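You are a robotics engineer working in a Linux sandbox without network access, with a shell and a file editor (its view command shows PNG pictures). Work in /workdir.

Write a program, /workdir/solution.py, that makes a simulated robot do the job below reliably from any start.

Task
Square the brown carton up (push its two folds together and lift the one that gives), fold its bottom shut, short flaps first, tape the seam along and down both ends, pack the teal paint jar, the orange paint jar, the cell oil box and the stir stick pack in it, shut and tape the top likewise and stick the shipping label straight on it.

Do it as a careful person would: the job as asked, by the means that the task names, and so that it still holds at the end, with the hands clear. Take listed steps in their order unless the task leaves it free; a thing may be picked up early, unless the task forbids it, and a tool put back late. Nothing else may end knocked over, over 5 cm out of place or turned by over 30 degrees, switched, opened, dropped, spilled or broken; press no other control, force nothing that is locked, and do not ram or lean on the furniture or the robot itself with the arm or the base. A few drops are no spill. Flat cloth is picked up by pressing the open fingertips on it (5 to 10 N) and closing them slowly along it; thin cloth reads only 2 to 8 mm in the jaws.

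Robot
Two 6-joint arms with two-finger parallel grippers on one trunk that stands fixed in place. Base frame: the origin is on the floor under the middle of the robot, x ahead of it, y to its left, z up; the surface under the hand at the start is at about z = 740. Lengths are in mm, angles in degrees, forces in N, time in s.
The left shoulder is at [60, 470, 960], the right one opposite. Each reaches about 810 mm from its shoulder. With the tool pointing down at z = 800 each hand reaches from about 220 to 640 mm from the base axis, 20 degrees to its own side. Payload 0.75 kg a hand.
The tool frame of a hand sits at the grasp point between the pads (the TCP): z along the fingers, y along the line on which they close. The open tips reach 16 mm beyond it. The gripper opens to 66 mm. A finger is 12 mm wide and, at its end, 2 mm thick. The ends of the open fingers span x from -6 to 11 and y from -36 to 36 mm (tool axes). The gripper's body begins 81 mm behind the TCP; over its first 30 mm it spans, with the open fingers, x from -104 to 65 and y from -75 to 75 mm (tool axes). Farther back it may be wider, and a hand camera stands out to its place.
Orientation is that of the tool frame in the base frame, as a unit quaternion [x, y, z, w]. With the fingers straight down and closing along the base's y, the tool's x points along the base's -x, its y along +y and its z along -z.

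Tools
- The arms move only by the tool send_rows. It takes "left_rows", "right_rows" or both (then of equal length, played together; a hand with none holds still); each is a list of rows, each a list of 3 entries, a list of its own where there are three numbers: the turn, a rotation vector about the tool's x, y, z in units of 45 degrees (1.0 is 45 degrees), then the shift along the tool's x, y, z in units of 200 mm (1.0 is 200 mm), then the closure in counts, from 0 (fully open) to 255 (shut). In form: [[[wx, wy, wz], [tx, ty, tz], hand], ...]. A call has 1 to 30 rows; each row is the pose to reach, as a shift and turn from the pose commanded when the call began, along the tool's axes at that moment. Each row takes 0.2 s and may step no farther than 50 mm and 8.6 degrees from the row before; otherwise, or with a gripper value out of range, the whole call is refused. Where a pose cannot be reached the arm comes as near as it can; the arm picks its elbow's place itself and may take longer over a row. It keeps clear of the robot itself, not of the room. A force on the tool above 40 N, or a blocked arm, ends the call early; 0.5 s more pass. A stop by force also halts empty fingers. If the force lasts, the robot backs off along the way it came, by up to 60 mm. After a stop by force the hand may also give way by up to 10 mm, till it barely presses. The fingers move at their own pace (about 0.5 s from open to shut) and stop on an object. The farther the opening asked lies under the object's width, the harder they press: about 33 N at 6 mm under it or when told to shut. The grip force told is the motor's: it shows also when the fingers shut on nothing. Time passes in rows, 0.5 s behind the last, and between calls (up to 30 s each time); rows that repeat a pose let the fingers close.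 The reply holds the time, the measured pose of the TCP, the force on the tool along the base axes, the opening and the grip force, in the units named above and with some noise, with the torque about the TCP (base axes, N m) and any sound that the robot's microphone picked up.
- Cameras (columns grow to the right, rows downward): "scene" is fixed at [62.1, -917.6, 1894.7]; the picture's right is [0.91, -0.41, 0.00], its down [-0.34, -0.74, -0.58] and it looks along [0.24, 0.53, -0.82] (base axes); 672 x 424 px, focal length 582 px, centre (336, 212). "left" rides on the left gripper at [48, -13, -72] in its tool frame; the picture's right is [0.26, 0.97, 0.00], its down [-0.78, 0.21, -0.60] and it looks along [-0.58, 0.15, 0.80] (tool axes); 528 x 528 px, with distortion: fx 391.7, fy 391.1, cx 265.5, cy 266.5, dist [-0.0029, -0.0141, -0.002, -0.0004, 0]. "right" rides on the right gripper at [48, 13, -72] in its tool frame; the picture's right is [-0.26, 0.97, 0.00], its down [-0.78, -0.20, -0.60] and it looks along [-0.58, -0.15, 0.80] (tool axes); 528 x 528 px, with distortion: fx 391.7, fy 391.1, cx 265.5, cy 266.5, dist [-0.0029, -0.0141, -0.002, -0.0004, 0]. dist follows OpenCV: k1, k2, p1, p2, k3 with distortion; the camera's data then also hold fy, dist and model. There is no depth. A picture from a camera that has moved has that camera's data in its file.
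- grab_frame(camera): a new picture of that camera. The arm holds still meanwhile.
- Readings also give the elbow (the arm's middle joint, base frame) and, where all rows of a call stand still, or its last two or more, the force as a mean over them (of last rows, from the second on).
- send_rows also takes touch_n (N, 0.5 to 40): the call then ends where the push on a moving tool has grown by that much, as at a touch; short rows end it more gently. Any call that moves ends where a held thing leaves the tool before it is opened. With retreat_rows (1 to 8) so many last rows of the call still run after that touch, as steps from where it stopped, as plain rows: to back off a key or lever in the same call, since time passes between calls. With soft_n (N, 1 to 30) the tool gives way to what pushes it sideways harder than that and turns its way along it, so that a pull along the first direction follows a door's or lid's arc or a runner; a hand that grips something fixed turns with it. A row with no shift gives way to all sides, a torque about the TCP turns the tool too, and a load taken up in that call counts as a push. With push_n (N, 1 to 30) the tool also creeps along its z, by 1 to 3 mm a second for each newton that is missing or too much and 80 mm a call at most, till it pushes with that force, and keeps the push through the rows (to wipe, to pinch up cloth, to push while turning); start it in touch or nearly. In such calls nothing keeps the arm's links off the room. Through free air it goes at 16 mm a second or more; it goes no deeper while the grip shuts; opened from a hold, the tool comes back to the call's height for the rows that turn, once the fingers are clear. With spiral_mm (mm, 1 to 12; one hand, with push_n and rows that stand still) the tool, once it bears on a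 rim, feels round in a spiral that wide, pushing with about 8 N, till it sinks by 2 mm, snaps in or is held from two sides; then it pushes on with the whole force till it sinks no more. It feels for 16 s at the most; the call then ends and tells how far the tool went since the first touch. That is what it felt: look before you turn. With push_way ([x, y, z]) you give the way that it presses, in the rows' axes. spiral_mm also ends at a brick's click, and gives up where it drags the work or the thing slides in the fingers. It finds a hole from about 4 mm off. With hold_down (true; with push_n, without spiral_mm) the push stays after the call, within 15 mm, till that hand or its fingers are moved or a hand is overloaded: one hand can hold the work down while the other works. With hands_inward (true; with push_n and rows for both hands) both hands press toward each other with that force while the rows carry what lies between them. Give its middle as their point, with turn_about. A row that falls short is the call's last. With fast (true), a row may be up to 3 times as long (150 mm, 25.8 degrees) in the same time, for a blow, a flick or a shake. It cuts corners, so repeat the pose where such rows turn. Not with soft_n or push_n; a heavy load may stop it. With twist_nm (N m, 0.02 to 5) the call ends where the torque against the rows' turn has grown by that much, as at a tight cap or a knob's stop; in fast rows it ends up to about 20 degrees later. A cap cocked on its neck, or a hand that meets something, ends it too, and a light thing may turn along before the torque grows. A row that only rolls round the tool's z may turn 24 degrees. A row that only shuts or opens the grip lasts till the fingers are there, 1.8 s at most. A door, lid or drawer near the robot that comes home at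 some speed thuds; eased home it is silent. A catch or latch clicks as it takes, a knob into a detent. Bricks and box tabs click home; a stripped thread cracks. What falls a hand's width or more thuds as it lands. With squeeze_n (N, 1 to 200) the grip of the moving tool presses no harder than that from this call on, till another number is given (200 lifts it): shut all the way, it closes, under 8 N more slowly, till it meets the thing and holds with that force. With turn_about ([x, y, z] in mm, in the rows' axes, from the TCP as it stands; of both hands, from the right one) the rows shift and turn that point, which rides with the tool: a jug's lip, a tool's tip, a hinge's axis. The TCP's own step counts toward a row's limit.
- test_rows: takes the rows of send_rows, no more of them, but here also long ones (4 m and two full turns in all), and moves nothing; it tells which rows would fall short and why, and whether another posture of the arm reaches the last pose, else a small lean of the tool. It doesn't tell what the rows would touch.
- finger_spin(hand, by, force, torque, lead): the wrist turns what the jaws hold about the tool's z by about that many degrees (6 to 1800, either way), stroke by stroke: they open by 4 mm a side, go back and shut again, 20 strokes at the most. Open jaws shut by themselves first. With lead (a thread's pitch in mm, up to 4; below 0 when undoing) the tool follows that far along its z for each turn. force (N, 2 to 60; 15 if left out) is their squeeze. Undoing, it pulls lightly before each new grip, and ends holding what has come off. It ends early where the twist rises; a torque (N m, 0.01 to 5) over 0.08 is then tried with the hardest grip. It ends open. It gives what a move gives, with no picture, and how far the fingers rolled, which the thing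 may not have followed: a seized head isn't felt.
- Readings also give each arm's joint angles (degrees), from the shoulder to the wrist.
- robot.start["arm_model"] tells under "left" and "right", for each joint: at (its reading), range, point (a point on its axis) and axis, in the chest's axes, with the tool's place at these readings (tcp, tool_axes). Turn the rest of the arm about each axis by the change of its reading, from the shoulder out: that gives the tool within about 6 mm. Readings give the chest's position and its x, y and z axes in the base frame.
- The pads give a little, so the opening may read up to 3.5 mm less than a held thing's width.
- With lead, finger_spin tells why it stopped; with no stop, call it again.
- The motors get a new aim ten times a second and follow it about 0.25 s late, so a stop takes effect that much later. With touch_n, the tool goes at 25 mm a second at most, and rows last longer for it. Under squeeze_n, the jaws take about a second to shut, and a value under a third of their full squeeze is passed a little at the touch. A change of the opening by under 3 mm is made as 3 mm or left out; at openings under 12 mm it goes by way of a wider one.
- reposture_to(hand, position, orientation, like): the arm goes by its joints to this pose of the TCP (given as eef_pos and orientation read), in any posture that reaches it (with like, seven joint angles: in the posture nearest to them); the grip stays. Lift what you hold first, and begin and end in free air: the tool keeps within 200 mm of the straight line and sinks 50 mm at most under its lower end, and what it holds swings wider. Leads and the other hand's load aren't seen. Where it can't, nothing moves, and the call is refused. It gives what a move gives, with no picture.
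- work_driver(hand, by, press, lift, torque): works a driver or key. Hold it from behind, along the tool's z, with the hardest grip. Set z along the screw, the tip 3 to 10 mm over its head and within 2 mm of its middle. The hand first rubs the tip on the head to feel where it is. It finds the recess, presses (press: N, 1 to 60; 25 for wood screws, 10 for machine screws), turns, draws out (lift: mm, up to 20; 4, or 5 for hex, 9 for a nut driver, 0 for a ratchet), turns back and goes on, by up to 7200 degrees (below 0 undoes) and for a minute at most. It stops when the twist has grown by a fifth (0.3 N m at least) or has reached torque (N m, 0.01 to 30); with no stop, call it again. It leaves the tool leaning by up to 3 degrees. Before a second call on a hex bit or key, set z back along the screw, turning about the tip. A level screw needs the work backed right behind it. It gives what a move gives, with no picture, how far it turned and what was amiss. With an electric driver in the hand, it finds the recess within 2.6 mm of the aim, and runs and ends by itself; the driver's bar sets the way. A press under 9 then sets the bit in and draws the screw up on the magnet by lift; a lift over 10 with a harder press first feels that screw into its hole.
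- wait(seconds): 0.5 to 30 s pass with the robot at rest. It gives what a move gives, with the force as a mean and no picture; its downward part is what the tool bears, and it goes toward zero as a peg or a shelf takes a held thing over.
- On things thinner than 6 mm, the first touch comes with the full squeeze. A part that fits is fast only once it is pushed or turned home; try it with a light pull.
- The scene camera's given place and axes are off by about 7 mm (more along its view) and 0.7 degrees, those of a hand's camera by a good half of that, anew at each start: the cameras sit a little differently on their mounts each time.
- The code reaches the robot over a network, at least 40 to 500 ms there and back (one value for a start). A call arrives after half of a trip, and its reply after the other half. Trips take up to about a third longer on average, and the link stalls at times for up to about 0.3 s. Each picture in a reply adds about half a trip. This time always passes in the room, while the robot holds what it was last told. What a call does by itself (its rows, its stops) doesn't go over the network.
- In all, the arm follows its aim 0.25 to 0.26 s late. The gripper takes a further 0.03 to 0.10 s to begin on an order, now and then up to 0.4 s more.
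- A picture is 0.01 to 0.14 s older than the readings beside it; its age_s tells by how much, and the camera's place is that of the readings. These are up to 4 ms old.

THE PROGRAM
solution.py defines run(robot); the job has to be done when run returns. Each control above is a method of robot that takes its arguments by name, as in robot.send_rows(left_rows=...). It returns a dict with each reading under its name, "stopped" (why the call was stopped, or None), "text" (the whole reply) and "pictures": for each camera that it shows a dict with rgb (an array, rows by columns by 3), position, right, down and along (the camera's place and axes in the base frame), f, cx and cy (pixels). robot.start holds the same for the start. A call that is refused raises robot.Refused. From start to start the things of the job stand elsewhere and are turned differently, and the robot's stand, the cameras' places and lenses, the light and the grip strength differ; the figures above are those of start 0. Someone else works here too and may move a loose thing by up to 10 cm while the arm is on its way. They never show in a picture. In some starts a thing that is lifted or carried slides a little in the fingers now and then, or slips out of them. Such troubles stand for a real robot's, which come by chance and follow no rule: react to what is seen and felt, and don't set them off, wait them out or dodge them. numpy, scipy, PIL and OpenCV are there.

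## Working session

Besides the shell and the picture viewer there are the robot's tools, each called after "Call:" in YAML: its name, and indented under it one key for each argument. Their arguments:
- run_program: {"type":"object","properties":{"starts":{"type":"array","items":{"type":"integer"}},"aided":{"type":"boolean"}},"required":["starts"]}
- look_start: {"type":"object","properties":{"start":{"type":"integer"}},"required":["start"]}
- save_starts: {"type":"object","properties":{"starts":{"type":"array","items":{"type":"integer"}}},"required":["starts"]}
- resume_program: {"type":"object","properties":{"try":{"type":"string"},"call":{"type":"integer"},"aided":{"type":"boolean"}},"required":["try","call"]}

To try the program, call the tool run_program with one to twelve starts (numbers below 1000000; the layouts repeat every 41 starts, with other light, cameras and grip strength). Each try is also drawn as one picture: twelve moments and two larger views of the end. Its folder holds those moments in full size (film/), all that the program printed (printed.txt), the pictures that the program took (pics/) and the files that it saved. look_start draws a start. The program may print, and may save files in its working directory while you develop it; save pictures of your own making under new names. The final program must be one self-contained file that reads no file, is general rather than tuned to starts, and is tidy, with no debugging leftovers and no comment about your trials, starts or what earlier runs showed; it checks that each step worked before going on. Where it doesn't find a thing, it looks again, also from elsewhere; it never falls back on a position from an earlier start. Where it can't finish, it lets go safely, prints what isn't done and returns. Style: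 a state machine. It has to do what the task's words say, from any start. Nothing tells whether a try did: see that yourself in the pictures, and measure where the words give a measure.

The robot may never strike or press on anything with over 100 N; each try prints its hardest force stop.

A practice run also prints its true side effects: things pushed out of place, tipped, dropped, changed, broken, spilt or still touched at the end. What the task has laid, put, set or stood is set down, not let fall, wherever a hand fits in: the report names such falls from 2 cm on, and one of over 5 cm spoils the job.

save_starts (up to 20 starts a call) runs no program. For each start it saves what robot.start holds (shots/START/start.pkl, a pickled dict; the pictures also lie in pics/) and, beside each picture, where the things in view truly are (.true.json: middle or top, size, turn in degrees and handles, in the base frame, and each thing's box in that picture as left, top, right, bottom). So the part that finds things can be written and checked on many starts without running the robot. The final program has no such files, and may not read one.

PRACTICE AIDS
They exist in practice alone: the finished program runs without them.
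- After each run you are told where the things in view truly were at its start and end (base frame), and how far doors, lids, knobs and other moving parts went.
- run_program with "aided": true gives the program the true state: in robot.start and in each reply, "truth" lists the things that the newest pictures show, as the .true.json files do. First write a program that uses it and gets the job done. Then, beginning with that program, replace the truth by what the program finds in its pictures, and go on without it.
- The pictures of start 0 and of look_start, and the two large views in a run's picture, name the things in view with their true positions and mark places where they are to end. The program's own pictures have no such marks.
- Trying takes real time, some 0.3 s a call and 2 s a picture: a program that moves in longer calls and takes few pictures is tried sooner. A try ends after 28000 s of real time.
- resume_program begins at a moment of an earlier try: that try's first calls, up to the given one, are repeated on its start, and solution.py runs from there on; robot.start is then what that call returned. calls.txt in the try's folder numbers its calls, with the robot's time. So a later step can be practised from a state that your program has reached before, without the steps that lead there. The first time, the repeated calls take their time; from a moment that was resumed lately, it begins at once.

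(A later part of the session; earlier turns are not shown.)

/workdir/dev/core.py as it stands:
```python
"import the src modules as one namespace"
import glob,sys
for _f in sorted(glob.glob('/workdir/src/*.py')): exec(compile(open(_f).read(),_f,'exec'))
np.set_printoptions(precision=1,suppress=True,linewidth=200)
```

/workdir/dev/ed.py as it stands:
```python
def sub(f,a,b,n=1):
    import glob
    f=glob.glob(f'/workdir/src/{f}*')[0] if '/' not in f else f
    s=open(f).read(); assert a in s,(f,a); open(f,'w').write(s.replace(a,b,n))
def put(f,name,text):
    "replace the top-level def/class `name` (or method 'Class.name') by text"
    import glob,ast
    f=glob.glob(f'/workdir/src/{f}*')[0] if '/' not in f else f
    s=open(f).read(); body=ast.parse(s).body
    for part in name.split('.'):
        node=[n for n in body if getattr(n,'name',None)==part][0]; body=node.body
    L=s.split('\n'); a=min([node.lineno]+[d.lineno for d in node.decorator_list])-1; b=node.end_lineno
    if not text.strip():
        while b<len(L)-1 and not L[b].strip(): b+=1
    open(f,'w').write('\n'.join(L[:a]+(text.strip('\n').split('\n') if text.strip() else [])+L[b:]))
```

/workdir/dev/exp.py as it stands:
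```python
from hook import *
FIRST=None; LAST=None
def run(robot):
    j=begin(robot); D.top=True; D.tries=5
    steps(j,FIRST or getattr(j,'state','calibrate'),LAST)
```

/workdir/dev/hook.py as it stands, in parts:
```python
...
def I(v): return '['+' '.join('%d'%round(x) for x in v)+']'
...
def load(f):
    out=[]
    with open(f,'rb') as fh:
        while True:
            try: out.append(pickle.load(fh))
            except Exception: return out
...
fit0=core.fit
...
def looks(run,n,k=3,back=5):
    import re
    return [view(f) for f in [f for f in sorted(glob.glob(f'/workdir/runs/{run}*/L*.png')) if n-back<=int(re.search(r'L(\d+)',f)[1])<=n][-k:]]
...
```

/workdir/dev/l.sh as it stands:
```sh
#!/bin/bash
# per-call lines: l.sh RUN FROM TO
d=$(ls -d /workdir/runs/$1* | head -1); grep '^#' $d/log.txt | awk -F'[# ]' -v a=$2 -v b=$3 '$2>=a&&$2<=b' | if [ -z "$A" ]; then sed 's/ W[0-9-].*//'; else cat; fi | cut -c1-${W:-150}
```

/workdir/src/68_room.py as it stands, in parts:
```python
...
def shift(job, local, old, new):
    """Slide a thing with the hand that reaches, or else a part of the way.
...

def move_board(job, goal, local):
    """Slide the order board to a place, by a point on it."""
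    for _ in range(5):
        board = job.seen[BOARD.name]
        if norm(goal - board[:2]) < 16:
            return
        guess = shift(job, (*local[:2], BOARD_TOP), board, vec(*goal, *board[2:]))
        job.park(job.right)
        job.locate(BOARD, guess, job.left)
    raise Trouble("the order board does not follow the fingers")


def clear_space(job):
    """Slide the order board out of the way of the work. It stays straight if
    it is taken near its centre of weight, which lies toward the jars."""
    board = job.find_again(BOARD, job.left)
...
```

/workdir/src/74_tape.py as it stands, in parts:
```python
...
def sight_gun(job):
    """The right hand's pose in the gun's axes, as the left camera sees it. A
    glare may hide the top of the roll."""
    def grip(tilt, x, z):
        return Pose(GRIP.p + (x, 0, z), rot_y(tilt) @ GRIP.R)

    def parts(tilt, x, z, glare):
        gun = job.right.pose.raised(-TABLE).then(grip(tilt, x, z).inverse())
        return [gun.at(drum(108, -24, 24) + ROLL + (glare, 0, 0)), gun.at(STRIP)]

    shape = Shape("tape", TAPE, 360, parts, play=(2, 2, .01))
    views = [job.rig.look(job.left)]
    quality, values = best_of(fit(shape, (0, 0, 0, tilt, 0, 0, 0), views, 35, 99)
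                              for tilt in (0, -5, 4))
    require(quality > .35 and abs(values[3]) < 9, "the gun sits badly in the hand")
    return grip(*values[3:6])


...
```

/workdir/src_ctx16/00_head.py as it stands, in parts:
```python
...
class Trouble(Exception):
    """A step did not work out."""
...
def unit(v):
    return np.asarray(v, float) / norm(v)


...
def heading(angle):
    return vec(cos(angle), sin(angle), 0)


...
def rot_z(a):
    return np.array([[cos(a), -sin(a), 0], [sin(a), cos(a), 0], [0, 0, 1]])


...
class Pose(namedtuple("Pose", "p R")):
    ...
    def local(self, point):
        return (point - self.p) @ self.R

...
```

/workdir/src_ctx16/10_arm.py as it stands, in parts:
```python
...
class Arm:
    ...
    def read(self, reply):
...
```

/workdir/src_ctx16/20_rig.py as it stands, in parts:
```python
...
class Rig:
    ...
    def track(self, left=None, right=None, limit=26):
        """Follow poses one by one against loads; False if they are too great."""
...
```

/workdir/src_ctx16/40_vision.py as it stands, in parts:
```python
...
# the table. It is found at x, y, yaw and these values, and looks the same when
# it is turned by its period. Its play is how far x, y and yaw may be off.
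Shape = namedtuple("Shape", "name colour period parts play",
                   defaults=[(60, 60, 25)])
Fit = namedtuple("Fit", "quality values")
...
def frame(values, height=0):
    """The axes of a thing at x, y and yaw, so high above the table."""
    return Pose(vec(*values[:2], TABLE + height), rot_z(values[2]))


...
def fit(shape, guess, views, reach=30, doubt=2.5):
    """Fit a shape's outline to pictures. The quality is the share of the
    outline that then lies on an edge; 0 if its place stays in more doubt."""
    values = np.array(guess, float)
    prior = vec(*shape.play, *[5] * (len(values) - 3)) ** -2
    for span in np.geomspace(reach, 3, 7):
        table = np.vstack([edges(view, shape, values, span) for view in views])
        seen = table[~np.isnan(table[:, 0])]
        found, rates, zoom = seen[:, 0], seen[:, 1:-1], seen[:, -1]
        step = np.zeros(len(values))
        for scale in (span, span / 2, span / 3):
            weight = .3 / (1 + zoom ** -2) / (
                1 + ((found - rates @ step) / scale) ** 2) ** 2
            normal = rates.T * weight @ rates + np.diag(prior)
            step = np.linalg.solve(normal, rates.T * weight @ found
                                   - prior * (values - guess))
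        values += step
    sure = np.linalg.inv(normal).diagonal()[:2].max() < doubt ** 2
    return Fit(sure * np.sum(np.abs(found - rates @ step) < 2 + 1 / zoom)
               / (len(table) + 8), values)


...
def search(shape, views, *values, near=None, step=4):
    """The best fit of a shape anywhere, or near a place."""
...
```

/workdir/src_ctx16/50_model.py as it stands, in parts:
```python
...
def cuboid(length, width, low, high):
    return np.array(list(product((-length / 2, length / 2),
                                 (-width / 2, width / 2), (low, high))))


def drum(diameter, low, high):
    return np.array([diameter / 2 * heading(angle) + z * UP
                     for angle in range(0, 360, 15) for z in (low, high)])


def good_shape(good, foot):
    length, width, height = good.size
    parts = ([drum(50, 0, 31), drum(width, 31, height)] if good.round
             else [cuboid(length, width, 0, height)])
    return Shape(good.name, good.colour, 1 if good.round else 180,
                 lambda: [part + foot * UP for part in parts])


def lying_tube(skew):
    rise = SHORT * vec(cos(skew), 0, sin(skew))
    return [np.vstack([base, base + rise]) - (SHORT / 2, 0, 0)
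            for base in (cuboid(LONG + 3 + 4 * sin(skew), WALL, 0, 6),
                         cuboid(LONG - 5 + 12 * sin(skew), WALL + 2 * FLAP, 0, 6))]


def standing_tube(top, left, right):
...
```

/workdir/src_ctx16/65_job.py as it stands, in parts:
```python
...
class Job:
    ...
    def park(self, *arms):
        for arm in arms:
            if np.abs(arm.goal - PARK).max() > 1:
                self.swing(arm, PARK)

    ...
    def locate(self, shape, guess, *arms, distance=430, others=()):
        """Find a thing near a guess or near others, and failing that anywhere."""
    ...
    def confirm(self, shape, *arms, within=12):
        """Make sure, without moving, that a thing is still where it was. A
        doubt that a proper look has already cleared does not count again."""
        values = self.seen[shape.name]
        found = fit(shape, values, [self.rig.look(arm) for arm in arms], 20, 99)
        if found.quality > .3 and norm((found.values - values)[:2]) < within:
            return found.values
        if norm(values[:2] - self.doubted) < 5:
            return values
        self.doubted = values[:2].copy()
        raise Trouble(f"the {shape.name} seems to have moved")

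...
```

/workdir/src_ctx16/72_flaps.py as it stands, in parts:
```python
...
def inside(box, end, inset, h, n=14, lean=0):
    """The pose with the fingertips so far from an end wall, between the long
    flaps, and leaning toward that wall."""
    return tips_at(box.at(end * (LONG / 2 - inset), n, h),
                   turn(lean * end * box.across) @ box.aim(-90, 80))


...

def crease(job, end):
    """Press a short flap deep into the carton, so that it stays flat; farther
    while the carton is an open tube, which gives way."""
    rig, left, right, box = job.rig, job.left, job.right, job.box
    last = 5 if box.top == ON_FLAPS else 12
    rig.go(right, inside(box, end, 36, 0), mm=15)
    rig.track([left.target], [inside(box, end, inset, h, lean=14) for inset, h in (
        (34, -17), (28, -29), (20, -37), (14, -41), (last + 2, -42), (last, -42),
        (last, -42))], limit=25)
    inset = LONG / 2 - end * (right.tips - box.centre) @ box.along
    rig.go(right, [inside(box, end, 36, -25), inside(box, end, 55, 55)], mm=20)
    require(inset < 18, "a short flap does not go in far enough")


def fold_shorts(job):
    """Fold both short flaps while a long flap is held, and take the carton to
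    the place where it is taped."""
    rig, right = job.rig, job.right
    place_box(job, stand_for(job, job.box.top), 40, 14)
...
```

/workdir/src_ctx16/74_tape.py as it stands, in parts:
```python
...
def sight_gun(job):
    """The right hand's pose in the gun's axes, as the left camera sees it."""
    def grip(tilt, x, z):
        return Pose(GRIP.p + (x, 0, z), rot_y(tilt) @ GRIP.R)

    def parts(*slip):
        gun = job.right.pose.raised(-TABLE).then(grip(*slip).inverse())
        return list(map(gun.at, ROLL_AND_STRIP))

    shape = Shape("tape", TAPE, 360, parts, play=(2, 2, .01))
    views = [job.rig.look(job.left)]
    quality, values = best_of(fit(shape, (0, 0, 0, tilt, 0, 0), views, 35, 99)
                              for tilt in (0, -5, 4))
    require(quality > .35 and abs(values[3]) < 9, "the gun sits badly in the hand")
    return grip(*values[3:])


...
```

View /workdir/dev/a.png

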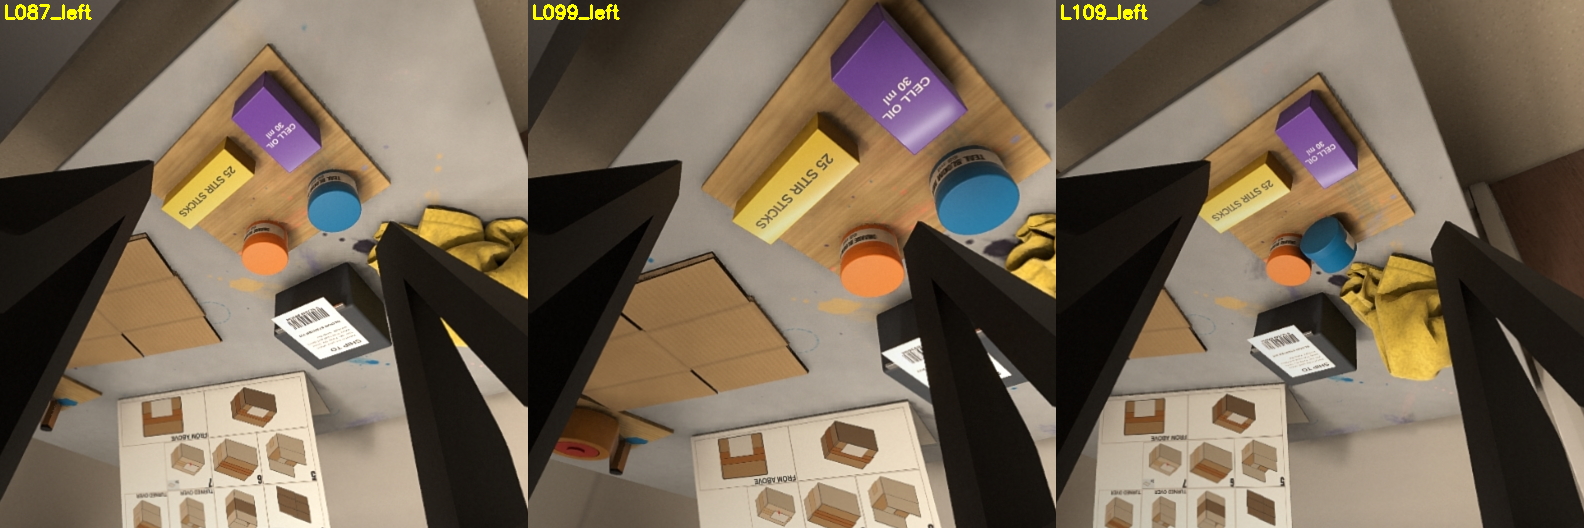

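```bash
cd /workdir/dev; cat > t3.py <<'P'
from hook import *
for r in sorted(sum([glob.glob(f'/workdir/runs/{a}*') for a in sys.argv[1:]],[])):
    last={}; B=None; out=[]
    for f in sorted(glob.glob(f'{r}/L*.pkl'),key=lambda f:int(f.split('/L')[-1].split('_')[0])):
        d=pickle.load(open(f,'rb')); T={t['name']:t for t in d['truth']}
        if 'order board' not in T: continue
        if d['state'].startswith('fold top'): break
        B=frame((*T['order board']['centre'][:2],T['order board']['yaw']))
        for g in GOODS:
            if g.name in T:
                t=T[g.name]; c=vec(*B.local(vec(*t['centre'])),t.get('tilt',0))
                if np.abs(c[:2]).max()>170: continue
                if g.name in last and norm(c-last[g.name])>6 and np.abs(c[:2]).max()<150: out.append(f"{f.split('/')[-1][1:4]} {d['state'][:9]} {g.name[:4]} {I(B.R@(c-last[g.name])[:3])} t{c[3]:.0f} at{I(t['centre'][:2])}")
                last[g.name]=c
    print(r[-12:],' | '.join(out))
P
python3 t3.py 133 136 137
```

```text
133_start117 
133_start119 
133_start121 417 pack teal teal [1 -8 0] t0 at[434 126]
133_start122 
133_start128 
133_start140 094 clear spa teal [13 17 0] t0 at[445 190] | 466 pack teal teal [-120 -238 -8] t0 at[329 -12] | 517 pack oran oran [-125 -119 -8] t0 at[329 -11] | 569 pack cell cell [-7 -216 -8] t0 at[329 -12] | 621 pack stir stir [-25 -114 -8] t0 at[329 -11]
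133_start143 094 clear spa teal [10 17 0] t0 at[457 200] | 436 pack teal teal [-79 -240 -8] t0 at[381 -12] | 486 pack oran oran [-93 -128 -8] t0 at[382 -13] | 538 pack cell cell [33 -212 -8] t0 at[381 -13] | 590 pack stir stir [4 -112 -8] t0 at[379 -12]
133_start147 
133_start150 
133_start161 094 clear spa teal [5 7 0] t0 at[485 184] | 094 clear spa cell [-6 8 0] t0 at[374 200]
136_start123 094 clear spa teal [3 7 0] t0 at[449 180]
136_start124 104 clear spa oran [2 -42 0] t0 at[425 163]
136_start125 094 clear spa oran [-4 6 0] t0 at[339 221]
136_start126 094 clear spa oran [-6 9 0] t0 at[391 197]
136_start127 094 clear spa oran [-8 10 0] t0 at[369 223]
136_start129 
136_start130 388 pack teal teal [-28 -11 0] t0 at[412 247]
136_start131 
136_start132 094 clear spa stir [-5 20 0] t0 at[332 188]
136_start133 
136_start134 
136_start135 094 clear spa stir [-2 31 0] t0 at[314 189]
137_start124 
137_start136 109 clear spa oran [-7 10 0] t0 at[338 193]
137_start137 109 clear spa stir [-2 7 0] t0 at[329 177] | 439 pack teal teal [-96 -119 -8] t0 at[345 -16] | 491 pack oran oran [0 -96 -8] t0 at[344 -17] | 542 pack cell cell [-89 -218 -8] t0 at[343 -14] | 594 pack stir stir [14 -200 -8] t0 at[343 -15]
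137_start138 109 clear spa stir [3 14 0] t0 at[364 274]
137_start139 
137_start141 
137_start142 464 pack teal teal [9 8 0] t0 at[354 -6]
137_start144 
137_start145 
137_start146 
137_start148 109 clear spa teal [9 -44 6] t88 at[435 134] | 109 clear spa cell [-5 4 0] t0 at[320 186] | 484 pack teal oran [7 -5 0] t0 at[446 94] | 509 pack teal oran [6 -3 0] t0 at[452 90] | 543 pack teal oran [2 -6 0] t0 at[454 84]
137_start149 456 pack teal teal [-1 -9 0] t0 at[433 183]
```

```bash
cd /workdir/dev; cat > gv.py <<'P'
from hook import *
import re
rng=np.random.default_rng(0)
S={}
for r in sorted(sum([glob.glob(f'/workdir/runs/{a}*') for a in sys.argv[1:]],[])):
    txt=open(r+'/log.txt').read(); m=re.search(r'shift \[(.*?)\]',txt)
    if not m: continue
    sh=vec(*map(float,m[1].split()))
    for kind,n,name in re.findall(r'  (loc|con) #(\d+) (teal|oran|cell|stir)',txt):
        g=[g for g in GOODS if g.name[:4]==name][0]; n=int(n)
        V=looks(r.split('/')[-1],n,2 if kind=='loc' else 1,1 if kind=='loc' else 0)
        T=[t for v in V for t in v.truth if t['name']==g.name]
        if not T or T[0].get('tilt',0)>10: continue
        t=T[0]; tv=vec(*(vec(*t['centre'][:2])+sh),t['yaw']+90*(name=='cell')); shape=good_shape(g,8*(t['foot_top_z'][0]>744))
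        off=(10 if kind=='loc' else 5)*heading(rng.uniform(0,360))
        f=fit0(shape,tv+off,V) if kind=='loc' else fit0(shape,tv+off,V,20,99)
        e=(f.values[:3]-tv); e[:2]=(rot_z(-tv[2])@vec(*e[:2],0))[:2]
        if g.round: e[2]=0
        S.setdefault((name,kind),[]).append((f.quality,*e))
        if norm(e[:2])>5 or f.quality<.5: print(r[-12:],kind,n,name,'q%.2f'%f.quality,I(e))
for k,v in sorted(S.items()):
    v=np.array(v); print(k,len(v),'q',np.percentile(v[:,0],[0,10,50]).round(2).tolist(),'rms',np.sqrt((v[:,1:]**2).mean(0)).round(1))
P
time python3 gv.py 133 136 137
```

```text
133_start121 loc 575 stir q0.47 [-1 10 1]
133_start128 loc 586 stir q0.45 [3 13 0]
133_start140 loc 593 stir q0.66 [7 1 0]
133_start143 loc 562 stir q0.58 [8 3 1]
133_start143 loc 570 stir q0.55 [9 2 0]
133_start147 con 621 stir q0.73 [0 7 0]
133_start150 loc 654 stir q0.67 [6 2 1]
136_start124 loc 570 stir q0.44 [9 -8 -1]
136_start127 loc 645 stir q0.45 [0 -14 -1]
136_start131 loc 542 stir q0.43 [9 -4 0]
136_start131 loc 550 stir q0.57 [8 -1 -1]
136_start131 loc 563 stir q0.51 [8 -4 0]
136_start131 loc 571 stir q0.52 [8 0 0]
137_start124 loc 106 stir q0.00 [-8 -21 4]
137_start124 loc 123 stir q0.39 [8 -10 0]
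137_start124 loc 601 stir q0.46 [9 -9 0]
137_start141 loc 94 oran q0.29 [4 10 0]
137_start144 loc 100 stir q0.49 [2 12 0]
137_start144 loc 645 stir q0.47 [3 12 0]
137_start144 loc 653 stir q0.50 [2 13 0]
137_start144 loc 665 stir q0.46 [2 11 0]
137_start144 loc 673 stir q0.51 [2 12 0]
137_start144 loc 689 stir q0.51 [3 11 0]
137_start144 loc 697 stir q0.49 [2 11 0]
137_start144 loc 715 stir q0.49 [3 12 0]
137_start144 loc 723 stir q0.47 [3 11 0]
137_start144 loc 735 stir q0.50 [3 11 0]
137_start144 loc 743 stir q0.51 [3 11 0]
137_start145 loc 100 stir q0.67 [9 -1 -1]
137_start145 loc 646 stir q0.69 [9 -1 -1]
137_start145 loc 654 stir q0.67 [9 0 -1]
137_start145 loc 666 stir q0.68 [9 -1 0]
137_start145 loc 674 stir q0.68 [9 0 -1]
137_start148 loc 673 stir q0.53 [8 0 0]
('cell', 'con') 70 q [0.83, 0.9, 0.92] rms [1.2 0.9 0.5]
('cell', 'loc') 118 q [0.66, 0.74, 0.83] rms [1.3 1.1 0.9]
('oran', 'con') 70 q [0.66, 0.87, 0.9] rms [1.1 1.3 0. ]
('oran', 'loc') 118 q [0.29, 0.65, 0.76] rms [1.2 1.7 0. ]
('stir', 'con') 77 q [0.64, 0.81, 0.93] rms [1.  1.2 0.5]
('stir', 'loc') 132 q [0.0, 0.49, 0.81] rms [3.3 4.6 0.7]
('teal', 'con') 71 q [0.59, 0.63, 0.8] rms [1.  1.3 0. ]
('teal', 'loc') 121 q [0.54, 0.61, 0.68] rms [1.  1.3 0. ]
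real	0m25.139s
user	0m23.979s
sys	0m1.443s
```

```bash
cd /workdir/dev; python3 - <<'P'
from ed import *
sub('40','''# it is turned by its period. Its play is how far x, y and yaw may be off.
Shape = namedtuple("Shape", "name colour period parts play",
                   defaults=[(60, 60, 25)])''','''# it is turned by its period. parts may take so many more values, which depend
# on the light and start from 0. Its play is how far x, y and yaw may be off.
Shape = namedtuple("Shape", "name colour period parts more play",
                   defaults=[0, (60, 60, 25)])''')
sub('40','''    values = np.array(guess, float)
    prior''','''    values = start = vec(*guess, *[0] * shape.more)
    prior''')
sub('40','''                                   - prior * (values - guess))
        values += step''','''                                   - prior * (values - start))
        values = values + step''')
sub('40','''               / (len(table) + 8), values)''','''               / (len(table) + 8), values[:len(guess)])''')
put('50','good_shape','''
def good_shape(good, foot):
    """The sides of a box may be too dark to show its colour."""
    length, width, height = good.size

    def box(shade=0):
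        low = (height - 1) * (1 + np.tanh(shade / 4)) / 2
        return [cuboid(length, width, foot + low, foot + height)]

    def jar():
        return [drum(50, foot, foot + 31), drum(width, foot + 31, foot + height)]

    return (Shape(good.name, good.colour, 1, jar) if good.round
            else Shape(good.name, good.colour, 180, box, more=1))
''')
sub('74','''    def parts(tilt, x, z, glare):''','''    def parts(tilt, x, z, glare=0):''')
sub('74','''parts, play=(2, 2, .01))''','''parts, more=1, play=(2, 2, .01))''')
sub('74','''(0, 0, 0, tilt, 0, 0, 0)''','''(0, 0, 0, tilt, 0, 0)''')
sub('74','''grip(*values[3:6])''','''grip(*values[3:])''')
P
python3 gv.py 133 136 137; python3 sg.py
```

```text
133_start140 loc 593 stir q0.70 [6 0 -1]
137_start124 loc 106 stir q0.00 [-10 -10 1]
137_start141 loc 94 oran q0.29 [4 10 0]
137_start142 loc 619 stir q0.76 [-6 -1 0]
('cell', 'con') 70 q [0.77, 0.89, 0.92] rms [1.2 1.  0.5]
('cell', 'loc') 118 q [0.65, 0.78, 0.87] rms [1.1 1.  0.6]
('oran', 'con') 70 q [0.66, 0.87, 0.9] rms [1.1 1.3 0. ]
('oran', 'loc') 118 q [0.29, 0.65, 0.76] rms [1.2 1.7 0. ]
('stir', 'con') 77 q [0.64, 0.81, 0.93] rms [1.1 0.9 0.5]
('stir', 'loc') 132 q [0.0, 0.78, 0.88] rms [1.6 1.3 0.5]
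('teal', 'con') 71 q [0.59, 0.63, 0.8] rms [1.  1.3 0. ]
('teal', 'loc') 121 q [0.54, 0.61, 0.68] rms [1.  1.3 0. ]
122_start95 318 [6 -4 6] nominal [6 13 -2] [0.7 0.7 0.7] [7 0 -2]
129 [ 1.5 -1.1  1.7] [1.8 2.1 1.5] nominal [ 1.5  6.3 -2.6] [1.8 5.5 2. ]
```

```bash
cd /workdir/dev; python3 - <<'P'
from ed import *
sub('65','''        if norm(values[:2] - self.doubted) < 5:
            return values''','''        if norm(values[:2] - self.doubted) < 5:
            return found.values if found.quality > .7 else values''')
put('68','move_board','''
def move_board(job, goal, local):
    """Slide the order board to a place by a point on it; in short strokes,
    since the fingers slip toward the goods."""
    for _ in range(9):
        board = job.seen[BOARD.name]
        way = vec(*goal - board[:2], 0, 0)
        if norm(way) < 16:
            return
        guess = shift(job, (*local[:2], BOARD_TOP), board,
                      board + min(norm(way), 70) * unit(way))
        job.park(job.right)
        job.locate(BOARD, guess, job.left)
    raise Trouble("the order board does not follow the fingers")
''')
P
cd ..; dev/l.sh 137_start145 186 246 | cut -c1-125
```

```text
#186 r [441 -213 1016] e[-1 0 0] F[-10 -7 -5] g2
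#187 r [437 -215 961] e[1 -2 -3] F[5 2 4] g2
#188 r [436 -215 959] e[0 -2 -6] F[4 3 2] g30
#189 r [437 -214 1025] e[0 -1 0] F[1 0 -4] g30
#190 l [229 4 1130] e[1 0 1] F[-3 11 -6] g66
#192 r [171 -334 1171] e[1 0 1] F[2 4 4] g66
#195 r [436 -222 1016] e[-2 0 2] F[-6 -4 -2] g40
#196 r [438 -223 1013] e[1 -1 0] F[-8 -5 -2] g40
#199 r [438 -223 943] e[0 -1 -1] F[3 3 3] g40
#200 r [438 -223 943] e[0 -1 -1] F[-2 -2 1] g2
#201 l [391 -44 959] e[-1 1 0] F[1 -1 3] g36
#202 l [394 -90 967] e[0 3 0] F[-8 9 1] g36
#203 l [395 -93 966] e[1 0 -1] F[-9 9 0] g36
#204 l [404 -103 971] e[9 5 -1] F[-8 12 0] g36
#205 l [400 -121 971] e[4 1 0] F[-8 13 1] g36
#206 l [399 -133 969] e[3 2 1] F[-9 14 -1] g36
#207 l [401 -145 965] e[4 2 2] F[-9 15 1] g36
#208 l [402 -156 959] e[4 2 5] F[-9 17 2] g35
#209 l [400 -166 953] e[2 -1 6] F[-8 16 4] g36
#210 l [356 -116 956] e[1 2 -1] F[9 -12 -2] g36
#211 l [355 -138 952] e[-1 2 0] F[-7 10 1] g36
#212 l [360 -150 946] e[3 1 4] F[-8 13 1] g36
#213 l [362 -160 938] e[4 0 9] F[-9 14 4] g36
#214 l [362 -164 933] e[5 -2 17] F[-6 12 10] g36
#215 l [359 -166 914] e[2 -5 11] F[0 0 6] g36
#216 l [353 -94 981] e[-1 1 -1] F[8 -13 -1] g36
#217 l [278 -89 991] e[1 2 -2] F[6 -10 -2] g36
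#218 l [276 -90 993] e[-1 1 1] F[6 -8 -4] g36
#219 l [280 -152 962] e[0 1 1] F[-4 9 1] g36
#220 l [281 -151 961] e[1 2 0] F[-4 8 4] g2
#221 r [438 -225 942] e[1 -3 -2] F[1 0 1] g30
#222 r [428 -224 1017] e[1 -1 1] F[-9 -6 -4] g30
#223 r [168 -341 1166] e[1 0 -1] F[1 2 4] g66
#226 r [321 -381 1018] e[-1 2 -1] F[-1 0 4] g0
#227 r [322 -377 971] e[0 -1 0] F[1 0 3] g0
#228 l [280 -152 961] e[0 1 1] F[-3 8 2] g2 r [321 -359 971] e[0 0 -1] F[-4 -2 -2] g0
#229 l [280 -153 961] e[1 0 0] F[-4 9 2] g2 r [321 -343 970] e[1 -4 -1] F[-4 -6 -1] g0
#230 l [281 -152 961] e[1 1 0] F[-6 11 2] g2 r [320 -326 965] e[2 -3 0] F[-4 -7 1] g0
#231 l [281 -153 961] e[2 0 0] F[-4 12 3] g2 r [319 -310 955] e[2 -1 1] F[-1 -3 6] g0
#232 l [282 -153 961] e[2 0 0] F[6 -6 -2] g2 r [318 -303 947] e[0 -1 1] F[2 -2 8] g0
#233 r [384 -346 971] e[0 1 -1] F[-6 -2 -1] g0
#234 l [279 -154 961] e[0 -1 0] F[5 -9 -2] g2 r [383 -322 960] e[0 -2 0] F[-5 -4 0] g0
#235 l [279 -153 961] e[-1 0 0] F[5 -10 -3] g2 r [384 -309 949] e[3 -3 1] F[2 -2 6] g0
#236 l [279 -152 961] e[-1 1 0] F[5 -11 -2] g2 r [386 -300 937] e[4 -3 3] F[1 -2 11] g0
#237 l [279 -152 961] e[-1 1 0] F[-3 8 2] g2 r [387 -295 924] e[6 -6 4] F[3 -6 15] g0
#238 l [278 -153 961] e[-2 0 0] F[-3 8 4] g2 r [379 -282 902] e[-1 3 -1] F[3 0 7] g0
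#239 l [279 -154 961] e[0 -1 0] F[-4 10 3] g2 r [375 -279 923] e[-5 7 -6] F[1 1 -4] g0
#240 r [380 -302 923] e[-2 6 4] F[4 5 5] g0
#241 l [281 -153 961] e[1 0 0] F[2 -3 -3] g2 r [383 -305 906] e[1 5 4] F[-5 -2 4] g0
#242 l [281 -153 961] e[2 0 0] F[8 -17 -3] g2 r [383 -309 895] e[0 7 6] F[2 6 13] g0
#243 l [281 -153 961] e[1 0 0] F[6 -17 -6] g2 r [382 -314 889] e[0 10 7] F[-1 10 23] g0
#244 r [380 -289 973] e[-1 0 -1] F[1 0 -4] g0
#245 l [279 -152 959] e[-1 1 -1] F[4 -7 -4] g14
#246 r [380 -289 975] e[-1 1 1] F[4 3 -2] g12
```

```bash
cd /workdir; sed -n '/^#222 /,/^== fold bottom long/p' runs/137_start145/log.txt | sed -E 's/l \[[^]]*\] e\[[^]]*\] F\[[^]]*\] g2 //; s/ T:.*//' | cut -c1-110 | awk 'NR<24 || NR>62' | head -70
```

```text
#222 r [428 -224 1017] e[1 -1 1] F[-9 -6 -4] g30 W86 B:54,0,0,-4
#223 r [168 -341 1166] e[1 0 -1] F[1 2 4] g66 W86 B:54,0,0,-4
  loc #225 carton q81 [364 -240 93 2 -2 -4] d[1 0 0] W86 B:54,0,0,-4
#226 r [321 -381 1018] e[-1 2 -1] F[-1 0 4] g0 W86 B:54,0,0,-4
#227 r [322 -377 971] e[0 -1 0] F[1 0 3] g0 W86 B:54,0,0,-4
#228 r [321 -359 971] e[0 0 -1] F[-4 -2 -2] g0 W86 B:54,0,0,-4
#229 r [321 -343 970] e[1 -4 -1] F[-4 -6 -1] g0 W86 B:54,10,0,-4
#230 r [320 -326 965] e[2 -3 0] F[-4 -7 1] g0 W86 B:54,24,0,-4
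#231 r [319 -310 955] e[2 -1 1] F[-1 -3 6] g0 W89 B:54,45,0,-4
#232 r [318 -303 947] e[0 -1 1] F[2 -2 8] g0 W91 B:54,55,0,-4
#233 r [384 -346 971] e[0 1 -1] F[-6 -2 -1] g0 W91 B:54,25,0,-4
#234 r [383 -322 960] e[0 -2 0] F[-5 -4 0] g0 W88 B:54,30,0,-4
#235 r [384 -309 949] e[3 -3 1] F[2 -2 6] g0 W93 B:54,43,0,-4
#236 r [386 -300 937] e[4 -3 3] F[1 -2 11] g0 W93 B:54,61,-1,-4
#237 r [387 -295 924] e[6 -6 4] F[3 -6 15] g0 W92 B:54,80,0,-4
#238 r [379 -282 902] e[-1 3 -1] F[3 0 7] g0 W92 B:54,106,0,-4
#239 r [375 -279 923] e[-5 7 -6] F[1 1 -4] g0 W92 B:54,85,0,-4
#240 r [380 -302 923] e[-2 6 4] F[4 5 5] g0 W87 B:54,83,0,-4
#241 r [383 -305 906] e[1 5 4] F[-5 -2 4] g0 W87 B:54,105,-1,-5
#242 r [383 -309 895] e[0 7 6] F[2 6 13] g0 W87 B:54,120,-1,-5
#243 r [382 -314 889] e[0 10 7] F[-1 10 23] g0 W86 B:54,130,-1,-5
#244 r [380 -289 973] e[-1 0 -1] F[1 0 -4] g0 W86 B:54,69,0,-5
! TROUBLE 244 fold bottom short flaps: a short flap does not go in far enough ['72:101', '72:84', '00:25']
#290 l [348 -159 918] e[1 0 3] F[-6 11 2] g36 W87 B:88,69,-1,-1
#291 l [344 -160 907] e[-2 -3 4] F[-8 10 2] g36 W87 B:102,69,-1,-1
#292 l [340 -91 983] e[-1 1 1] F[7 -11 -1] g36 W87 B:55,69,-1,-1
#293 l [264 -89 993] e[1 2 0] F[6 -10 -2] g36 W87 B:55,69,-1,-1
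#294 l [270 -151 961] e[1 1 1] F[-4 8 2] g36 W87 B:55,69,-1,-1
#295 W87 B:55,69,0,-1
#296 r [430 -215 945] e[0 0 1] F[0 0 2] g30 W86 B:55,69,0,-5
#297 r [418 -215 1017] e[-1 0 1] F[-9 -6 -4] g30 W86 B:55,69,0,-4
#298 r [199 -307 1189] e[1 0 -1] F[4 3 4] g66 W86 B:55,69,0,-4
  loc #300 carton q87 [354 -223 95 2 -1 -4] d[-1 -1 0] W86 B:55,69,0,-4
#301 r [316 -367 1018] e[1 0 0] F[0 0 3] g0 W86 B:55,69,0,-4
#302 r [315 -362 971] e[-1 -2 0] F[0 0 3] g0 W86 B:55,69,0,-4
#303 r [313 -345 970] e[-1 -1 -1] F[-4 -4 -4] g0 W86 B:55,69,0,-4
#304 r [311 -326 973] e[-1 -2 2] F[-5 -4 -2] g0 W86 B:55,69,0,-4
#305 r [310 -308 964] e[-1 -1 0] F[-4 -4 -2] g0 W86 B:55,69,0,-4
#306 r [309 -293 953] e[-1 1 -1] F[-2 -2 0] g0 W86 B:55,69,0,-4
#307 r [309 -287 947] e[0 0 1] F[0 0 3] g0 W86 B:55,69,0,-4
#308 r [376 -327 972] e[-1 1 0] F[-5 -3 -2] g0 W86 B:55,69,0,-4
#309 r [375 -303 960] e[0 -1 0] F[-5 -3 -1] g0 W86 B:55,69,0,-4
#310 r [372 -288 946] e[-1 1 -1] F[1 0 3] g0 W86 B:55,69,0,-4
#311 r [372 -281 934] e[0 -1 0] F[1 -1 3] g0 W86 B:55,69,0,-4
#312 r [374 -272 921] e[3 0 1] F[1 0 4] g0 W87 B:55,85,0,-5
#313 r [371 -267 904] e[0 1 2] F[1 0 5] g0 W87 B:55,102,0,-5
#314 r [370 -269 926] e[-2 0 -3] F[1 0 -5] g0 W87 B:55,81,0,-5
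#315 r [372 -285 924] e[-2 6 5] F[5 5 6] g0 W86 B:55,81,0,-5
#316 r [372 -287 905] e[-1 6 3] F[-4 -2 4] g0 W87 B:55,107,0,-6
#317 r [372 -295 891] e[-2 4 2] F[0 2 8] g0 W86 B:55,129,0,-6
#318 r [373 -305 880] e[-2 2 -2] F[0 4 4] g0 W86 B:55,150,-1,-6
#319 r [375 -312 876] e[-1 1 -2] F[2 8 3] g0 W85 B:55,161,-1,-6
#320 r [375 -319 876] e[-1 1 -1] F[6 10 -1] g0 W85 B:55,168,-1,-6
#321 r [374 -319 876] e[-2 3 -1] F[6 11 1] g0 W85 B:55,167,-1,-6
#322 r [376 -320 877] e[0 2 0] F[-2 5 -3] g0 W85 B:55,167,-2,-6
#323 r [372 -273 973] e[1 0 -1] F[2 0 -6] g0 W86 B:55,124,0,-6
#324 r [362 -154 973] e[0 0 -1] F[-5 -6 -2] g0 W86 B:55,124,0,-6
#325 r [363 -153 922] e[1 1 4] F[0 1 7] g0 W87 B:83,96,0,-6
#326 r [363 -153 907] e[2 -1 5] F[6 4 3] g0 W87 B:106,96,0,-6
#327 r [364 -147 891] e[3 -1 1] F[0 -2 6] g0 W87 B:130,96,0,-6
#328 r [363 -139 882] e[3 -1 0] F[-5 -8 4] g0 W88 B:144,96,0,-6
#329 r [362 -133 878] e[3 -2 0] F[-3 -6 3] g0 W91 B:147,96,0,-6
#330 r [360 -128 875] e[1 -3 -1] F[-3 -9 2] g0 W92 B:152,96,0,-6
#331 r [360 -124 876] e[1 -1 -1] F[-5 -11 0] g0 W92 B:156,96,0,-6
#332 r [359 -123 876] e[0 0 -1] F[4 -1 -4] g0 W92 B:157,96,0,-6
#333 r [362 -173 974] e[-1 0 1] F[1 2 -6] g0 W91 B:89,96,0,-6
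#334 r [370 -247 1019] e[1 0 0] F[6 6 1] g0 W91 B:89,96,0,-6
#335 r [276 -230 1014] e[-1 0 0] F[6 6 2] g40 W90 B:89,96,0,-6
#336 r [277 -229 943] e[0 1 0] F[0 0 4] g40 W89 B:89,96,0,-6
#337 r [277 -229 942] e[0 1 -2] F[-2 -1 2] g2 W88 B:89,96,0,-6
```

```bash
cd /workdir; cat > dev/cr.py <<'P'
import sys,glob,re
for r in sorted(sum([glob.glob(f'/workdir/runs/{a}*') for a in sys.argv[1:]],[])):
    t=open(r+'/log.txt').read()
    for blk in re.split(r'(?m)^== ',t):
        if not blk.startswith('fold bottom short'): continue
        L=blk.split('\n'); k=[i for i,l in enumerate(L) if l.startswith('  loc')][-1]
        rows=[re.search(r'r \[.*?\] e\[(.*?)\] F\[(.*?)\] g0 W(\S+)(?: B:(\S+))?',l) for l in L[k:] if ' l [' in l and ' r [' in l]
        rows=[m for m in rows if m]
        print(r[-8:],re.search(r'\[(.*?)\]',L[k])[1].split()[3],re.search(r'd(\[.*?\]) +(W\S+)',L[k]).groups() if ' d[' in L[k] else '','W',' '.join(m[3] for m in rows[4:18:2]),'Fz',' '.join(m[2].split()[2] for m in rows[7:18]),'TROUBLE' in blk)
P
python3 dev/cr.py 133 136 137
```

```text
start117 2 ('[3 0 0]', 'W86') W 90 86 90 91 86 86 85 Fz 7 7 7 -4 9 14 5 2 0 1 0 False
start119 2 ('[2 0 0]', 'W86') W 90 93 92 92 86 86 86 Fz 11 16 8 -4 2 8 7 2 0 0 0 False
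start121 1 ('[4 1 -2]', 'W86') W 87 93 92 92 86 86 85 Fz 11 16 6 -4 7 7 6 0 0 0 -1 False
start122 1 ('[2 -2 0]', 'W86') W 89 88 92 92 86 86 85 Fz 8 7 6 -4 5 10 6 0 0 -2 0 False
start128 2 ('[1 0 -1]', 'W86') W 88 87 90 90 87 86 85 Fz 8 6 6 -4 6 12 3 -2 0 0 -4 False
start140 0 ('[2 0 0]', 'W89') W 90 90 92 92 87 85 85 Fz 8 8 6 -4 5 11 2 0 0 1 -1 False
start143 4 ('[1 -1 0]', 'W87') W 90 89 91 91 86 86 86 Fz 7 7 7 -4 8 10 4 -2 0 -2 0 False
start147 2 ('[4 0 0]', 'W87') W 88 91 92 92 86 86 84 Fz 8 7 8 -4 6 9 14 13 3 7 8 False
start150 2 ('[2 -1 0]', 'W86') W 89 90 92 92 86 85 85 Fz 6 10 7 -4 7 11 4 -1 0 0 1 False
start161 2 ('[1 0 -1]', 'W87') W 88 90 92 92 86 86 86 Fz 7 7 7 -5 3 8 5 3 0 -3 0 False
start123 2 ('[3 -1 -1]', 'W86') W 91 90 92 92 86 86 86 Fz 6 11 10 -4 7 9 6 0 -1 0 -1 False
start124 2 ('[1 -1 -1]', 'W87') W 89 93 92 92 86 85 85 Fz 13 20 10 -5 2 8 6 0 0 0 1 False
start125 2 ('[3 1 0]', 'W86') W 90 91 92 91 87 85 85 Fz 8 7 6 -4 7 13 4 0 0 -1 -5 False
start126 0 ('[4 -2 0]', 'W86') W 90 90 92 92 87 86 85 Fz 6 7 6 -4 3 7 6 2 -2 -2 -2 False
start127 -2 ('[2 7 -1]', 'W86') W 90 93 92 92 86 85 85 Fz 14 13 8 -4 3 6 16 11 4 3 4 True
start127 2 ('[1 0 -1]', 'W87') W 87 87 87 87 87 85 85 Fz 4 4 5 -5 2 6 5 3 0 0 -1 False
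start129 0 ('[2 -3 0]', 'W88') W 91 91 92 92 86 86 86 Fz 7 8 6 -3 6 14 7 0 0 0 -6 False
start130 -3 ('[6 -3 0]', 'W90') W 91 91 92 92 87 86 85 Fz 7 8 8 -5 4 18 13 3 1 -1 -4 False
start131 4 ('[2 -1 -1]', 'W86') W 92 94 94 87 86 85 85 Fz 14 23 28 3 8 6 4 0 0 0 4 False
start132 2 ('[0 2 0]', 'W86') W 93 88 92 92 86 86 86 Fz 6 7 7 -4 4 11 6 4 -2 0 0 False
start133 1 ('[1 -1 0]', 'W87') W 89 88 88 90 87 86 85 Fz 7 6 7 -4 10 16 6 5 0 -2 -1 False
start134 0 ('[1 -1 0]', 'W88') W 90 93 92 92 87 86 86 Fz 12 14 12 -4 7 14 6 0 0 -1 -1 False
start135 0 ('[3 0 0]', 'W89') W 89 93 92 91 86 86 86 Fz 12 16 8 -2 3 8 6 0 0 0 -5 False
start124 1 ('[0 0 -1]', 'W86') W 92 92 92 92 86 86 86 Fz 8 11 10 -4 6 6 5 0 -1 1 -1 False
start136 5 ('[3 -2 0]', 'W86') W 88 88 92 92 87 86 85 Fz 7 6 8 -4 3 7 5 -1 0 0 2 False
start137 2 ('[5 -1 1]', 'W86') W 90 93 92 92 87 86 85 Fz 12 17 9 -4 5 10 5 0 -1 -3 -3 False
start138 1 ('[2 -2 0]', 'W87') W 91 94 93 92 86 86 86 Fz 14 23 18 -3 7 10 5 0 0 0 -2 False
start139 0 ('[3 -4 0]', 'W86') W 90 94 93 87 86 86 86 Fz 14 22 24 3 7 5 6 0 -1 -3 3 False
start141 1 ('[3 0 1]', 'W86') W 90 89 90 91 87 85 85 Fz 6 7 7 -4 6 12 6 0 -2 0 -2 False
start142 1 ('[4 0 0]', 'W87') W 90 88 91 92 86 86 86 Fz 7 8 7 -4 8 6 2 0 0 -2 1 False
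start144 3 ('[3 0 0]', 'W85') W 92 87 89 90 86 85 85 Fz 7 6 7 -5 5 11 15 17 14 16 True
start144 1 ('[3 -1 0]', 'W86') W 86 86 87 87 86 85 84 Fz 3 6 3 -5 1 8 6 -1 0 0 0 False
start145 2 ('[1 0 0]', 'W86') W 91 93 92 92 87 Fz 11 15 7 -4 4 13 23 True
start145 2 ('[-1 -1 0]', 'W86') W 86 86 87 87 86 85 85 Fz 3 4 5 -5 4 8 4 3 -1 1 -3 False
start146 2 ('[2 -1 0]', 'W86') W 90 93 92 91 87 Fz 10 15 8 -5 4 19 31 True
start146 2 ('[2 -1 0]', 'W87') W 87 87 87 87 87 86 85 Fz 4 4 4 -6 2 7 6 4 0 1 -1 False
start148 2 ('[2 -2 0]', 'W86') W 90 92 92 92 86 86 85 Fz 7 10 7 -4 4 8 7 2 0 0 -1 False
start149 2 ('[1 0 -1]', 'W89') W 90 88 91 92 86 86 85 Fz 8 7 7 -4 5 10 5 -1 0 0 1 False
```

```bash
cd /workdir/dev; python3 - <<'P'
from ed import *
put('72','crease','''
def crease(job, end):
    """Press a short flap deep into the carton, so that it stays flat; farther
    while the carton is an open tube, which gives way. It may jam at first."""
    rig, left, right, box = job.rig, job.left, job.right, job.box
    last = 5 if box.top == ON_FLAPS else 12
    stroke = [inside(box, end, inset, h, lean=14) for inset, h in (
        (34, -17), (28, -29), (20, -37), (14, -41), (last + 2, -42), (last, -42),
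        (last, -42))]
    for _ in range(3):
        rig.go(right, inside(box, end, 36, 0), mm=15)
        rig.track([left.target], stroke, limit=22)
        inset = LONG / 2 - end * (right.tips - box.centre) @ box.along
        rig.go(right, [inside(box, end, 36, -25), inside(box, end, 55, 55)], mm=20)
        if inset < 18:
            return
    raise Trouble("a short flap does not go in far enough")
''')
P
sed -i 's/limit=22)\n        inset/XX/' ../src/72_flaps.py; sed -i 's/rig.track(\[left.target\], stroke, limit=22)/rig.track([left.target], stroke, limit=25)/' ../src/72_flaps.py
sed -i "s/LAST=None/LAST='fold bottom short flaps'/" exp.py; grep -m1 -H '== fold bottom short' ../runs/137_start14[456]/log.txt
```

```text
../runs/137_start144/log.txt:== fold bottom short flaps @176
../runs/137_start145/log.txt:== fold bottom short flaps @189
../runs/137_start146/log.txt:== fold bottom short flaps @193
```

Call:
resume_program:
  try: "137_start145"
  call: 189
  aided: true

```text
start 145: the program ran to its end; ended at 534 s after 81 calls; force stops 0; side effects: none; picture: runs/138_start145/film.png
truly, at the start (base frame, mm): brown carton middle [407.0, -249.0, 742.0], turned -62.0 degrees; teal paint jar middle [340.0, 240.0, 769.0], turned -17.0 degrees; brown carton inside top [368.0, -270.0, 818.0], turned -62.0 degrees; orange paint jar middle [436.0, 211.0, 769.0], turned -17.0 degrees; cell oil box middle [297.0, 149.0, 766.0], turned -17.0 degrees; stir stick pack middle [396.0, 119.0, 761.0], turned -17.0 degrees; shipping label middle [575.0, 5.0, 815.0], turned -74.0 degrees; order board middle [373.0, 173.0, 744.0], turned -17.0 degrees; brown carton left wall middle [393.0, -223.0, 748.0], turned to 2.0 degrees (shut 90.0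, open 0.0); brown carton left bottom flap middle [318.0, -262.0, 748.0], turned to 0.0 degrees (shut 90.0, open 0.0); label feeder middle [600.0, 12.0, 777.0], turned -74.0 degrees; brown carton front bottom flap middle [329.0, -291.0, 742.0], turned to 0.0 degrees (shut 90.0, open 0.0); brown carton left top flap middle [468.0, -183.0, 748.0], turned to 0.0 degrees (shut 90.0, open 0.0); rumpled yellow t-shirt middle [607.0, 233.0, 776.0], its own corners (two of the hem, then the upper outer ends) [[607.0, 313.0, 742.0], [618.0, 240.0, 742.0], [515.0, 186.0, 741.0], [690.0, 288.0, 741.0]], the middle of its top edge [594.0, 151.0, 745.0], 19% lying open; brown carton front top flap middle [486.0, -207.0, 742.0], turned to 0.0 degrees (shut 90.0, open 0.0); brown carton back wall middle [478.0, -382.0, 751.0], turned to 178.0 degrees (shut 90.0, open 0.0)
truly, at the end (base frame, mm): brown carton middle [298.0, -182.0, 866.0], turned -40.0 degrees; teal paint jar middle [340.0, 240.0, 769.0], turned -17.0 degrees; brown carton inside top [347.0, -123.0, 911.0], turned -40.0 degrees; orange paint jar middle [436.0, 211.0, 769.0], turned -17.0 degrees; cell oil box middle [297.0, 149.0, 766.0], turned -17.0 degrees; stir stick pack middle [396.0, 119.0, 761.0], turned -17.0 degrees; shipping label middle [575.0, 5.0, 815.0], turned -74.0 degrees; brown carton front bottom flap middle [298.0, -182.0, 955.0], turned to -1.3 degrees (shut 90.0, open 0.0); brown carton left bottom flap middle [296.0, -82.0, 910.0], turned to 95.0 degrees (shut 90.0, open 0.0); brown carton right bottom flap middle [404.0, -168.0, 910.0], turned to 95.6 degrees (shut 90.0, open 0.0); brown carton back bottom flap middle [404.0, -66.0, 955.0], turned to -4.6 degrees (shut 90.0, open 0.0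); brown carton left wall middle [268.0, -56.0, 866.0], turned to 87.4 degrees (shut 90.0, open 0.0); brown carton right wall middle [432.0, -194.0, 866.0], turned to 87.4 degrees (shut 90.0, open 0.0); brown carton back wall middle [402.0, -68.0, 866.0], turned to 92.6 degrees (shut 90.0, open 0.0); brown carton front top flap middle [299.0, -181.0, 778.0], turned to 1.0 degrees (shut 90.0, open 0.0); brown carton left top flap middle [268.0, -56.0, 782.0], turned to -0.0 degrees (shut 90.0, open 0.0)
truly, parts that move: brown carton left wall turns from 90 (shut) to 0 (open) degrees: 2 at the start, 2 to 135 on the way, 87.4 at the end; brown carton left bottom flap turns from 90 (shut) to 0 (open) degrees: 0 at the start, 0 to 160.9 on the way, 95 at the end; brown carton front bottom flap turns from 90 (shut) to 0 (open) degrees: 0 at the start, -2.2 to 0.4 on the way, -1.3 at the end; brown carton left top flap turns from 90 (shut) to 0 (open) degrees: 0 at the start, 0 to 0 on the way, -0 at the end; brown carton front top flap turns from 90 (shut) to 0 (open) degrees: 0 at the start, 0 to 3.4 on the way, 1 at the end; brown carton back wall turns from 90 (shut) to 0 (open) degrees: 178 at the start, 45 to 178 on the way, 92.6 at the end; brown carton back bottom flap turns from 90 (shut) to 0 (open) degrees: 0 at the start, -17.3 to 0 on the way, -4.6 at the end; brown carton right bottom flap turns from 90 (shut) to 0 (open) degrees: -0 at the start, -0 to 168.3 on the way, 95.6 at the end
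```

Call:
resume_program:
  try: "137_start146"
  call: 193
  aided: true

```text
start 146: the program ran to its end; ended at 499 s after 80 calls; force stops 0; side effects: none; picture: runs/139_start146/film.png
truly, at the start (base frame, mm): brown carton middle [400.0, -217.0, 742.0], turned -90.0 degrees; teal paint jar middle [435.0, 69.0, 769.0], turned -177.0 degrees; brown carton inside top [355.0, -217.0, 818.0], turned -90.0 degrees; orange paint jar middle [335.0, 63.0, 769.0], turned -177.0 degrees; cell oil box middle [444.0, 169.0, 766.0], turned -177.0 degrees; stir stick pack middle [342.0, 164.0, 761.0], turned -177.0 degrees; shipping label middle [554.0, 3.0, 815.0], turned -90.0 degrees; brown carton left bottom flap middle [315.0, -187.0, 748.0], turned to 0.0 degrees (shut 90.0, open 0.0); brown carton front bottom flap middle [311.0, -217.0, 742.0], turned to 0.0 degrees (shut 90.0, open 0.0); brown carton left wall middle [400.0, -187.0, 748.0], turned to 2.0 degrees (shut 90.0, open 0.0); brown carton back bottom flap middle [311.0, -367.0, 751.0], turned to 0.0 degrees (shut 90.0, open 0.0); brown carton back wall middle [400.0, -367.0, 751.0], turned to 178.0 degrees (shut 90.0, open 0.0); brown carton left top flap middle [485.0, -187.0, 748.0], turned to 0.0 degrees (shut 90.0, open 0.0); brown carton front top flap middle [489.0, -217.0, 742.0], turned to 0.0 degrees (shut 90.0, open 0.0); order board middle [382.0, 121.0, 744.0], turned -177.0 degrees; brown carton back top flap middle [489.0, -367.0, 751.0], turned to 0.0 degrees (shut 90.0, open 0.0)
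truly, at the end (base frame, mm): brown carton middle [300.0, -181.0, 866.0], turned -40.0 degrees; brown carton inside top [349.0, -122.0, 911.0], turned -40.0 degrees; shipping label middle [554.0, 3.0, 815.0], turned -90.0 degrees; brown carton front bottom flap middle [299.0, -181.0, 955.0], turned to -1.0 degrees (shut 90.0, open 0.0); brown carton left bottom flap middle [297.0, -81.0, 913.0], turned to 90.2 degrees (shut 90.0, open 0.0); brown carton right bottom flap middle [405.0, -166.0, 911.0], turned to 93.5 degrees (shut 90.0, open 0.0); brown carton back bottom flap middle [405.0, -64.0, 955.0], turned to -5.1 degrees (shut 90.0, open 0.0); brown carton left wall middle [269.0, -56.0, 866.0], turned to 87.4 degrees (shut 90.0, open 0.0); brown carton right wall middle [434.0, -192.0, 866.0], turned to 87.4 degrees (shut 90.0, open 0.0); brown carton back wall middle [403.0, -67.0, 866.0], turned to 92.6 degrees (shut 90.0, open 0.0); brown carton front top flap middle [300.0, -181.0, 778.0], turned to 0.4 degrees (shut 90.0, open 0.0); brown carton left top flap middle [269.0, -56.0, 782.0], turned to 0.0 degrees (shut 90.0, open 0.0); brown carton right top flap middle [433.0, -192.0, 782.0], turned to 0.4 degrees (shut 90.0, open 0.0); brown carton back top flap middle [402.0, -67.0, 778.0], turned to 1.1 degrees (shut 90.0, open 0.0); label feeder middle [580.0, 3.0, 777.0], turned -90.0 degrees
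truly, parts that move: brown carton left bottom flap turns from 90 (shut) to 0 (open) degrees: 0 at the start, 0 to 160 on the way, 90.2 at the end; brown carton front bottom flap turns from 90 (shut) to 0 (open) degrees: 0 at the start, -2.1 to 0.9 on the way, -1 at the end; brown carton left wall turns from 90 (shut) to 0 (open) degrees: 2 at the start, 2 to 135 on the way, 87.4 at the end; brown carton back bottom flap turns from 90 (shut) to 0 (open) degrees: 0 at the start, -17.8 to 0 on the way, -5.1 at the end; brown carton back wall turns from 90 (shut) to 0 (open) degrees: 178 at the start, 45 to 178 on the way, 92.6 at the end; brown carton left top flap turns from 90 (shut) to 0 (open) degrees: 0 at the start, 0 to 0 on the way, 0 at the end; brown carton front top flap turns from 90 (shut) to 0 (open) degrees: 0 at the start, -0.1 to 3.6 on the way, 0.4 at the end; brown carton back top flap turns from 90 (shut) to 0 (open) degrees: 0 at the start, 0 to 1.4 on the way, 1.1 at the end
```

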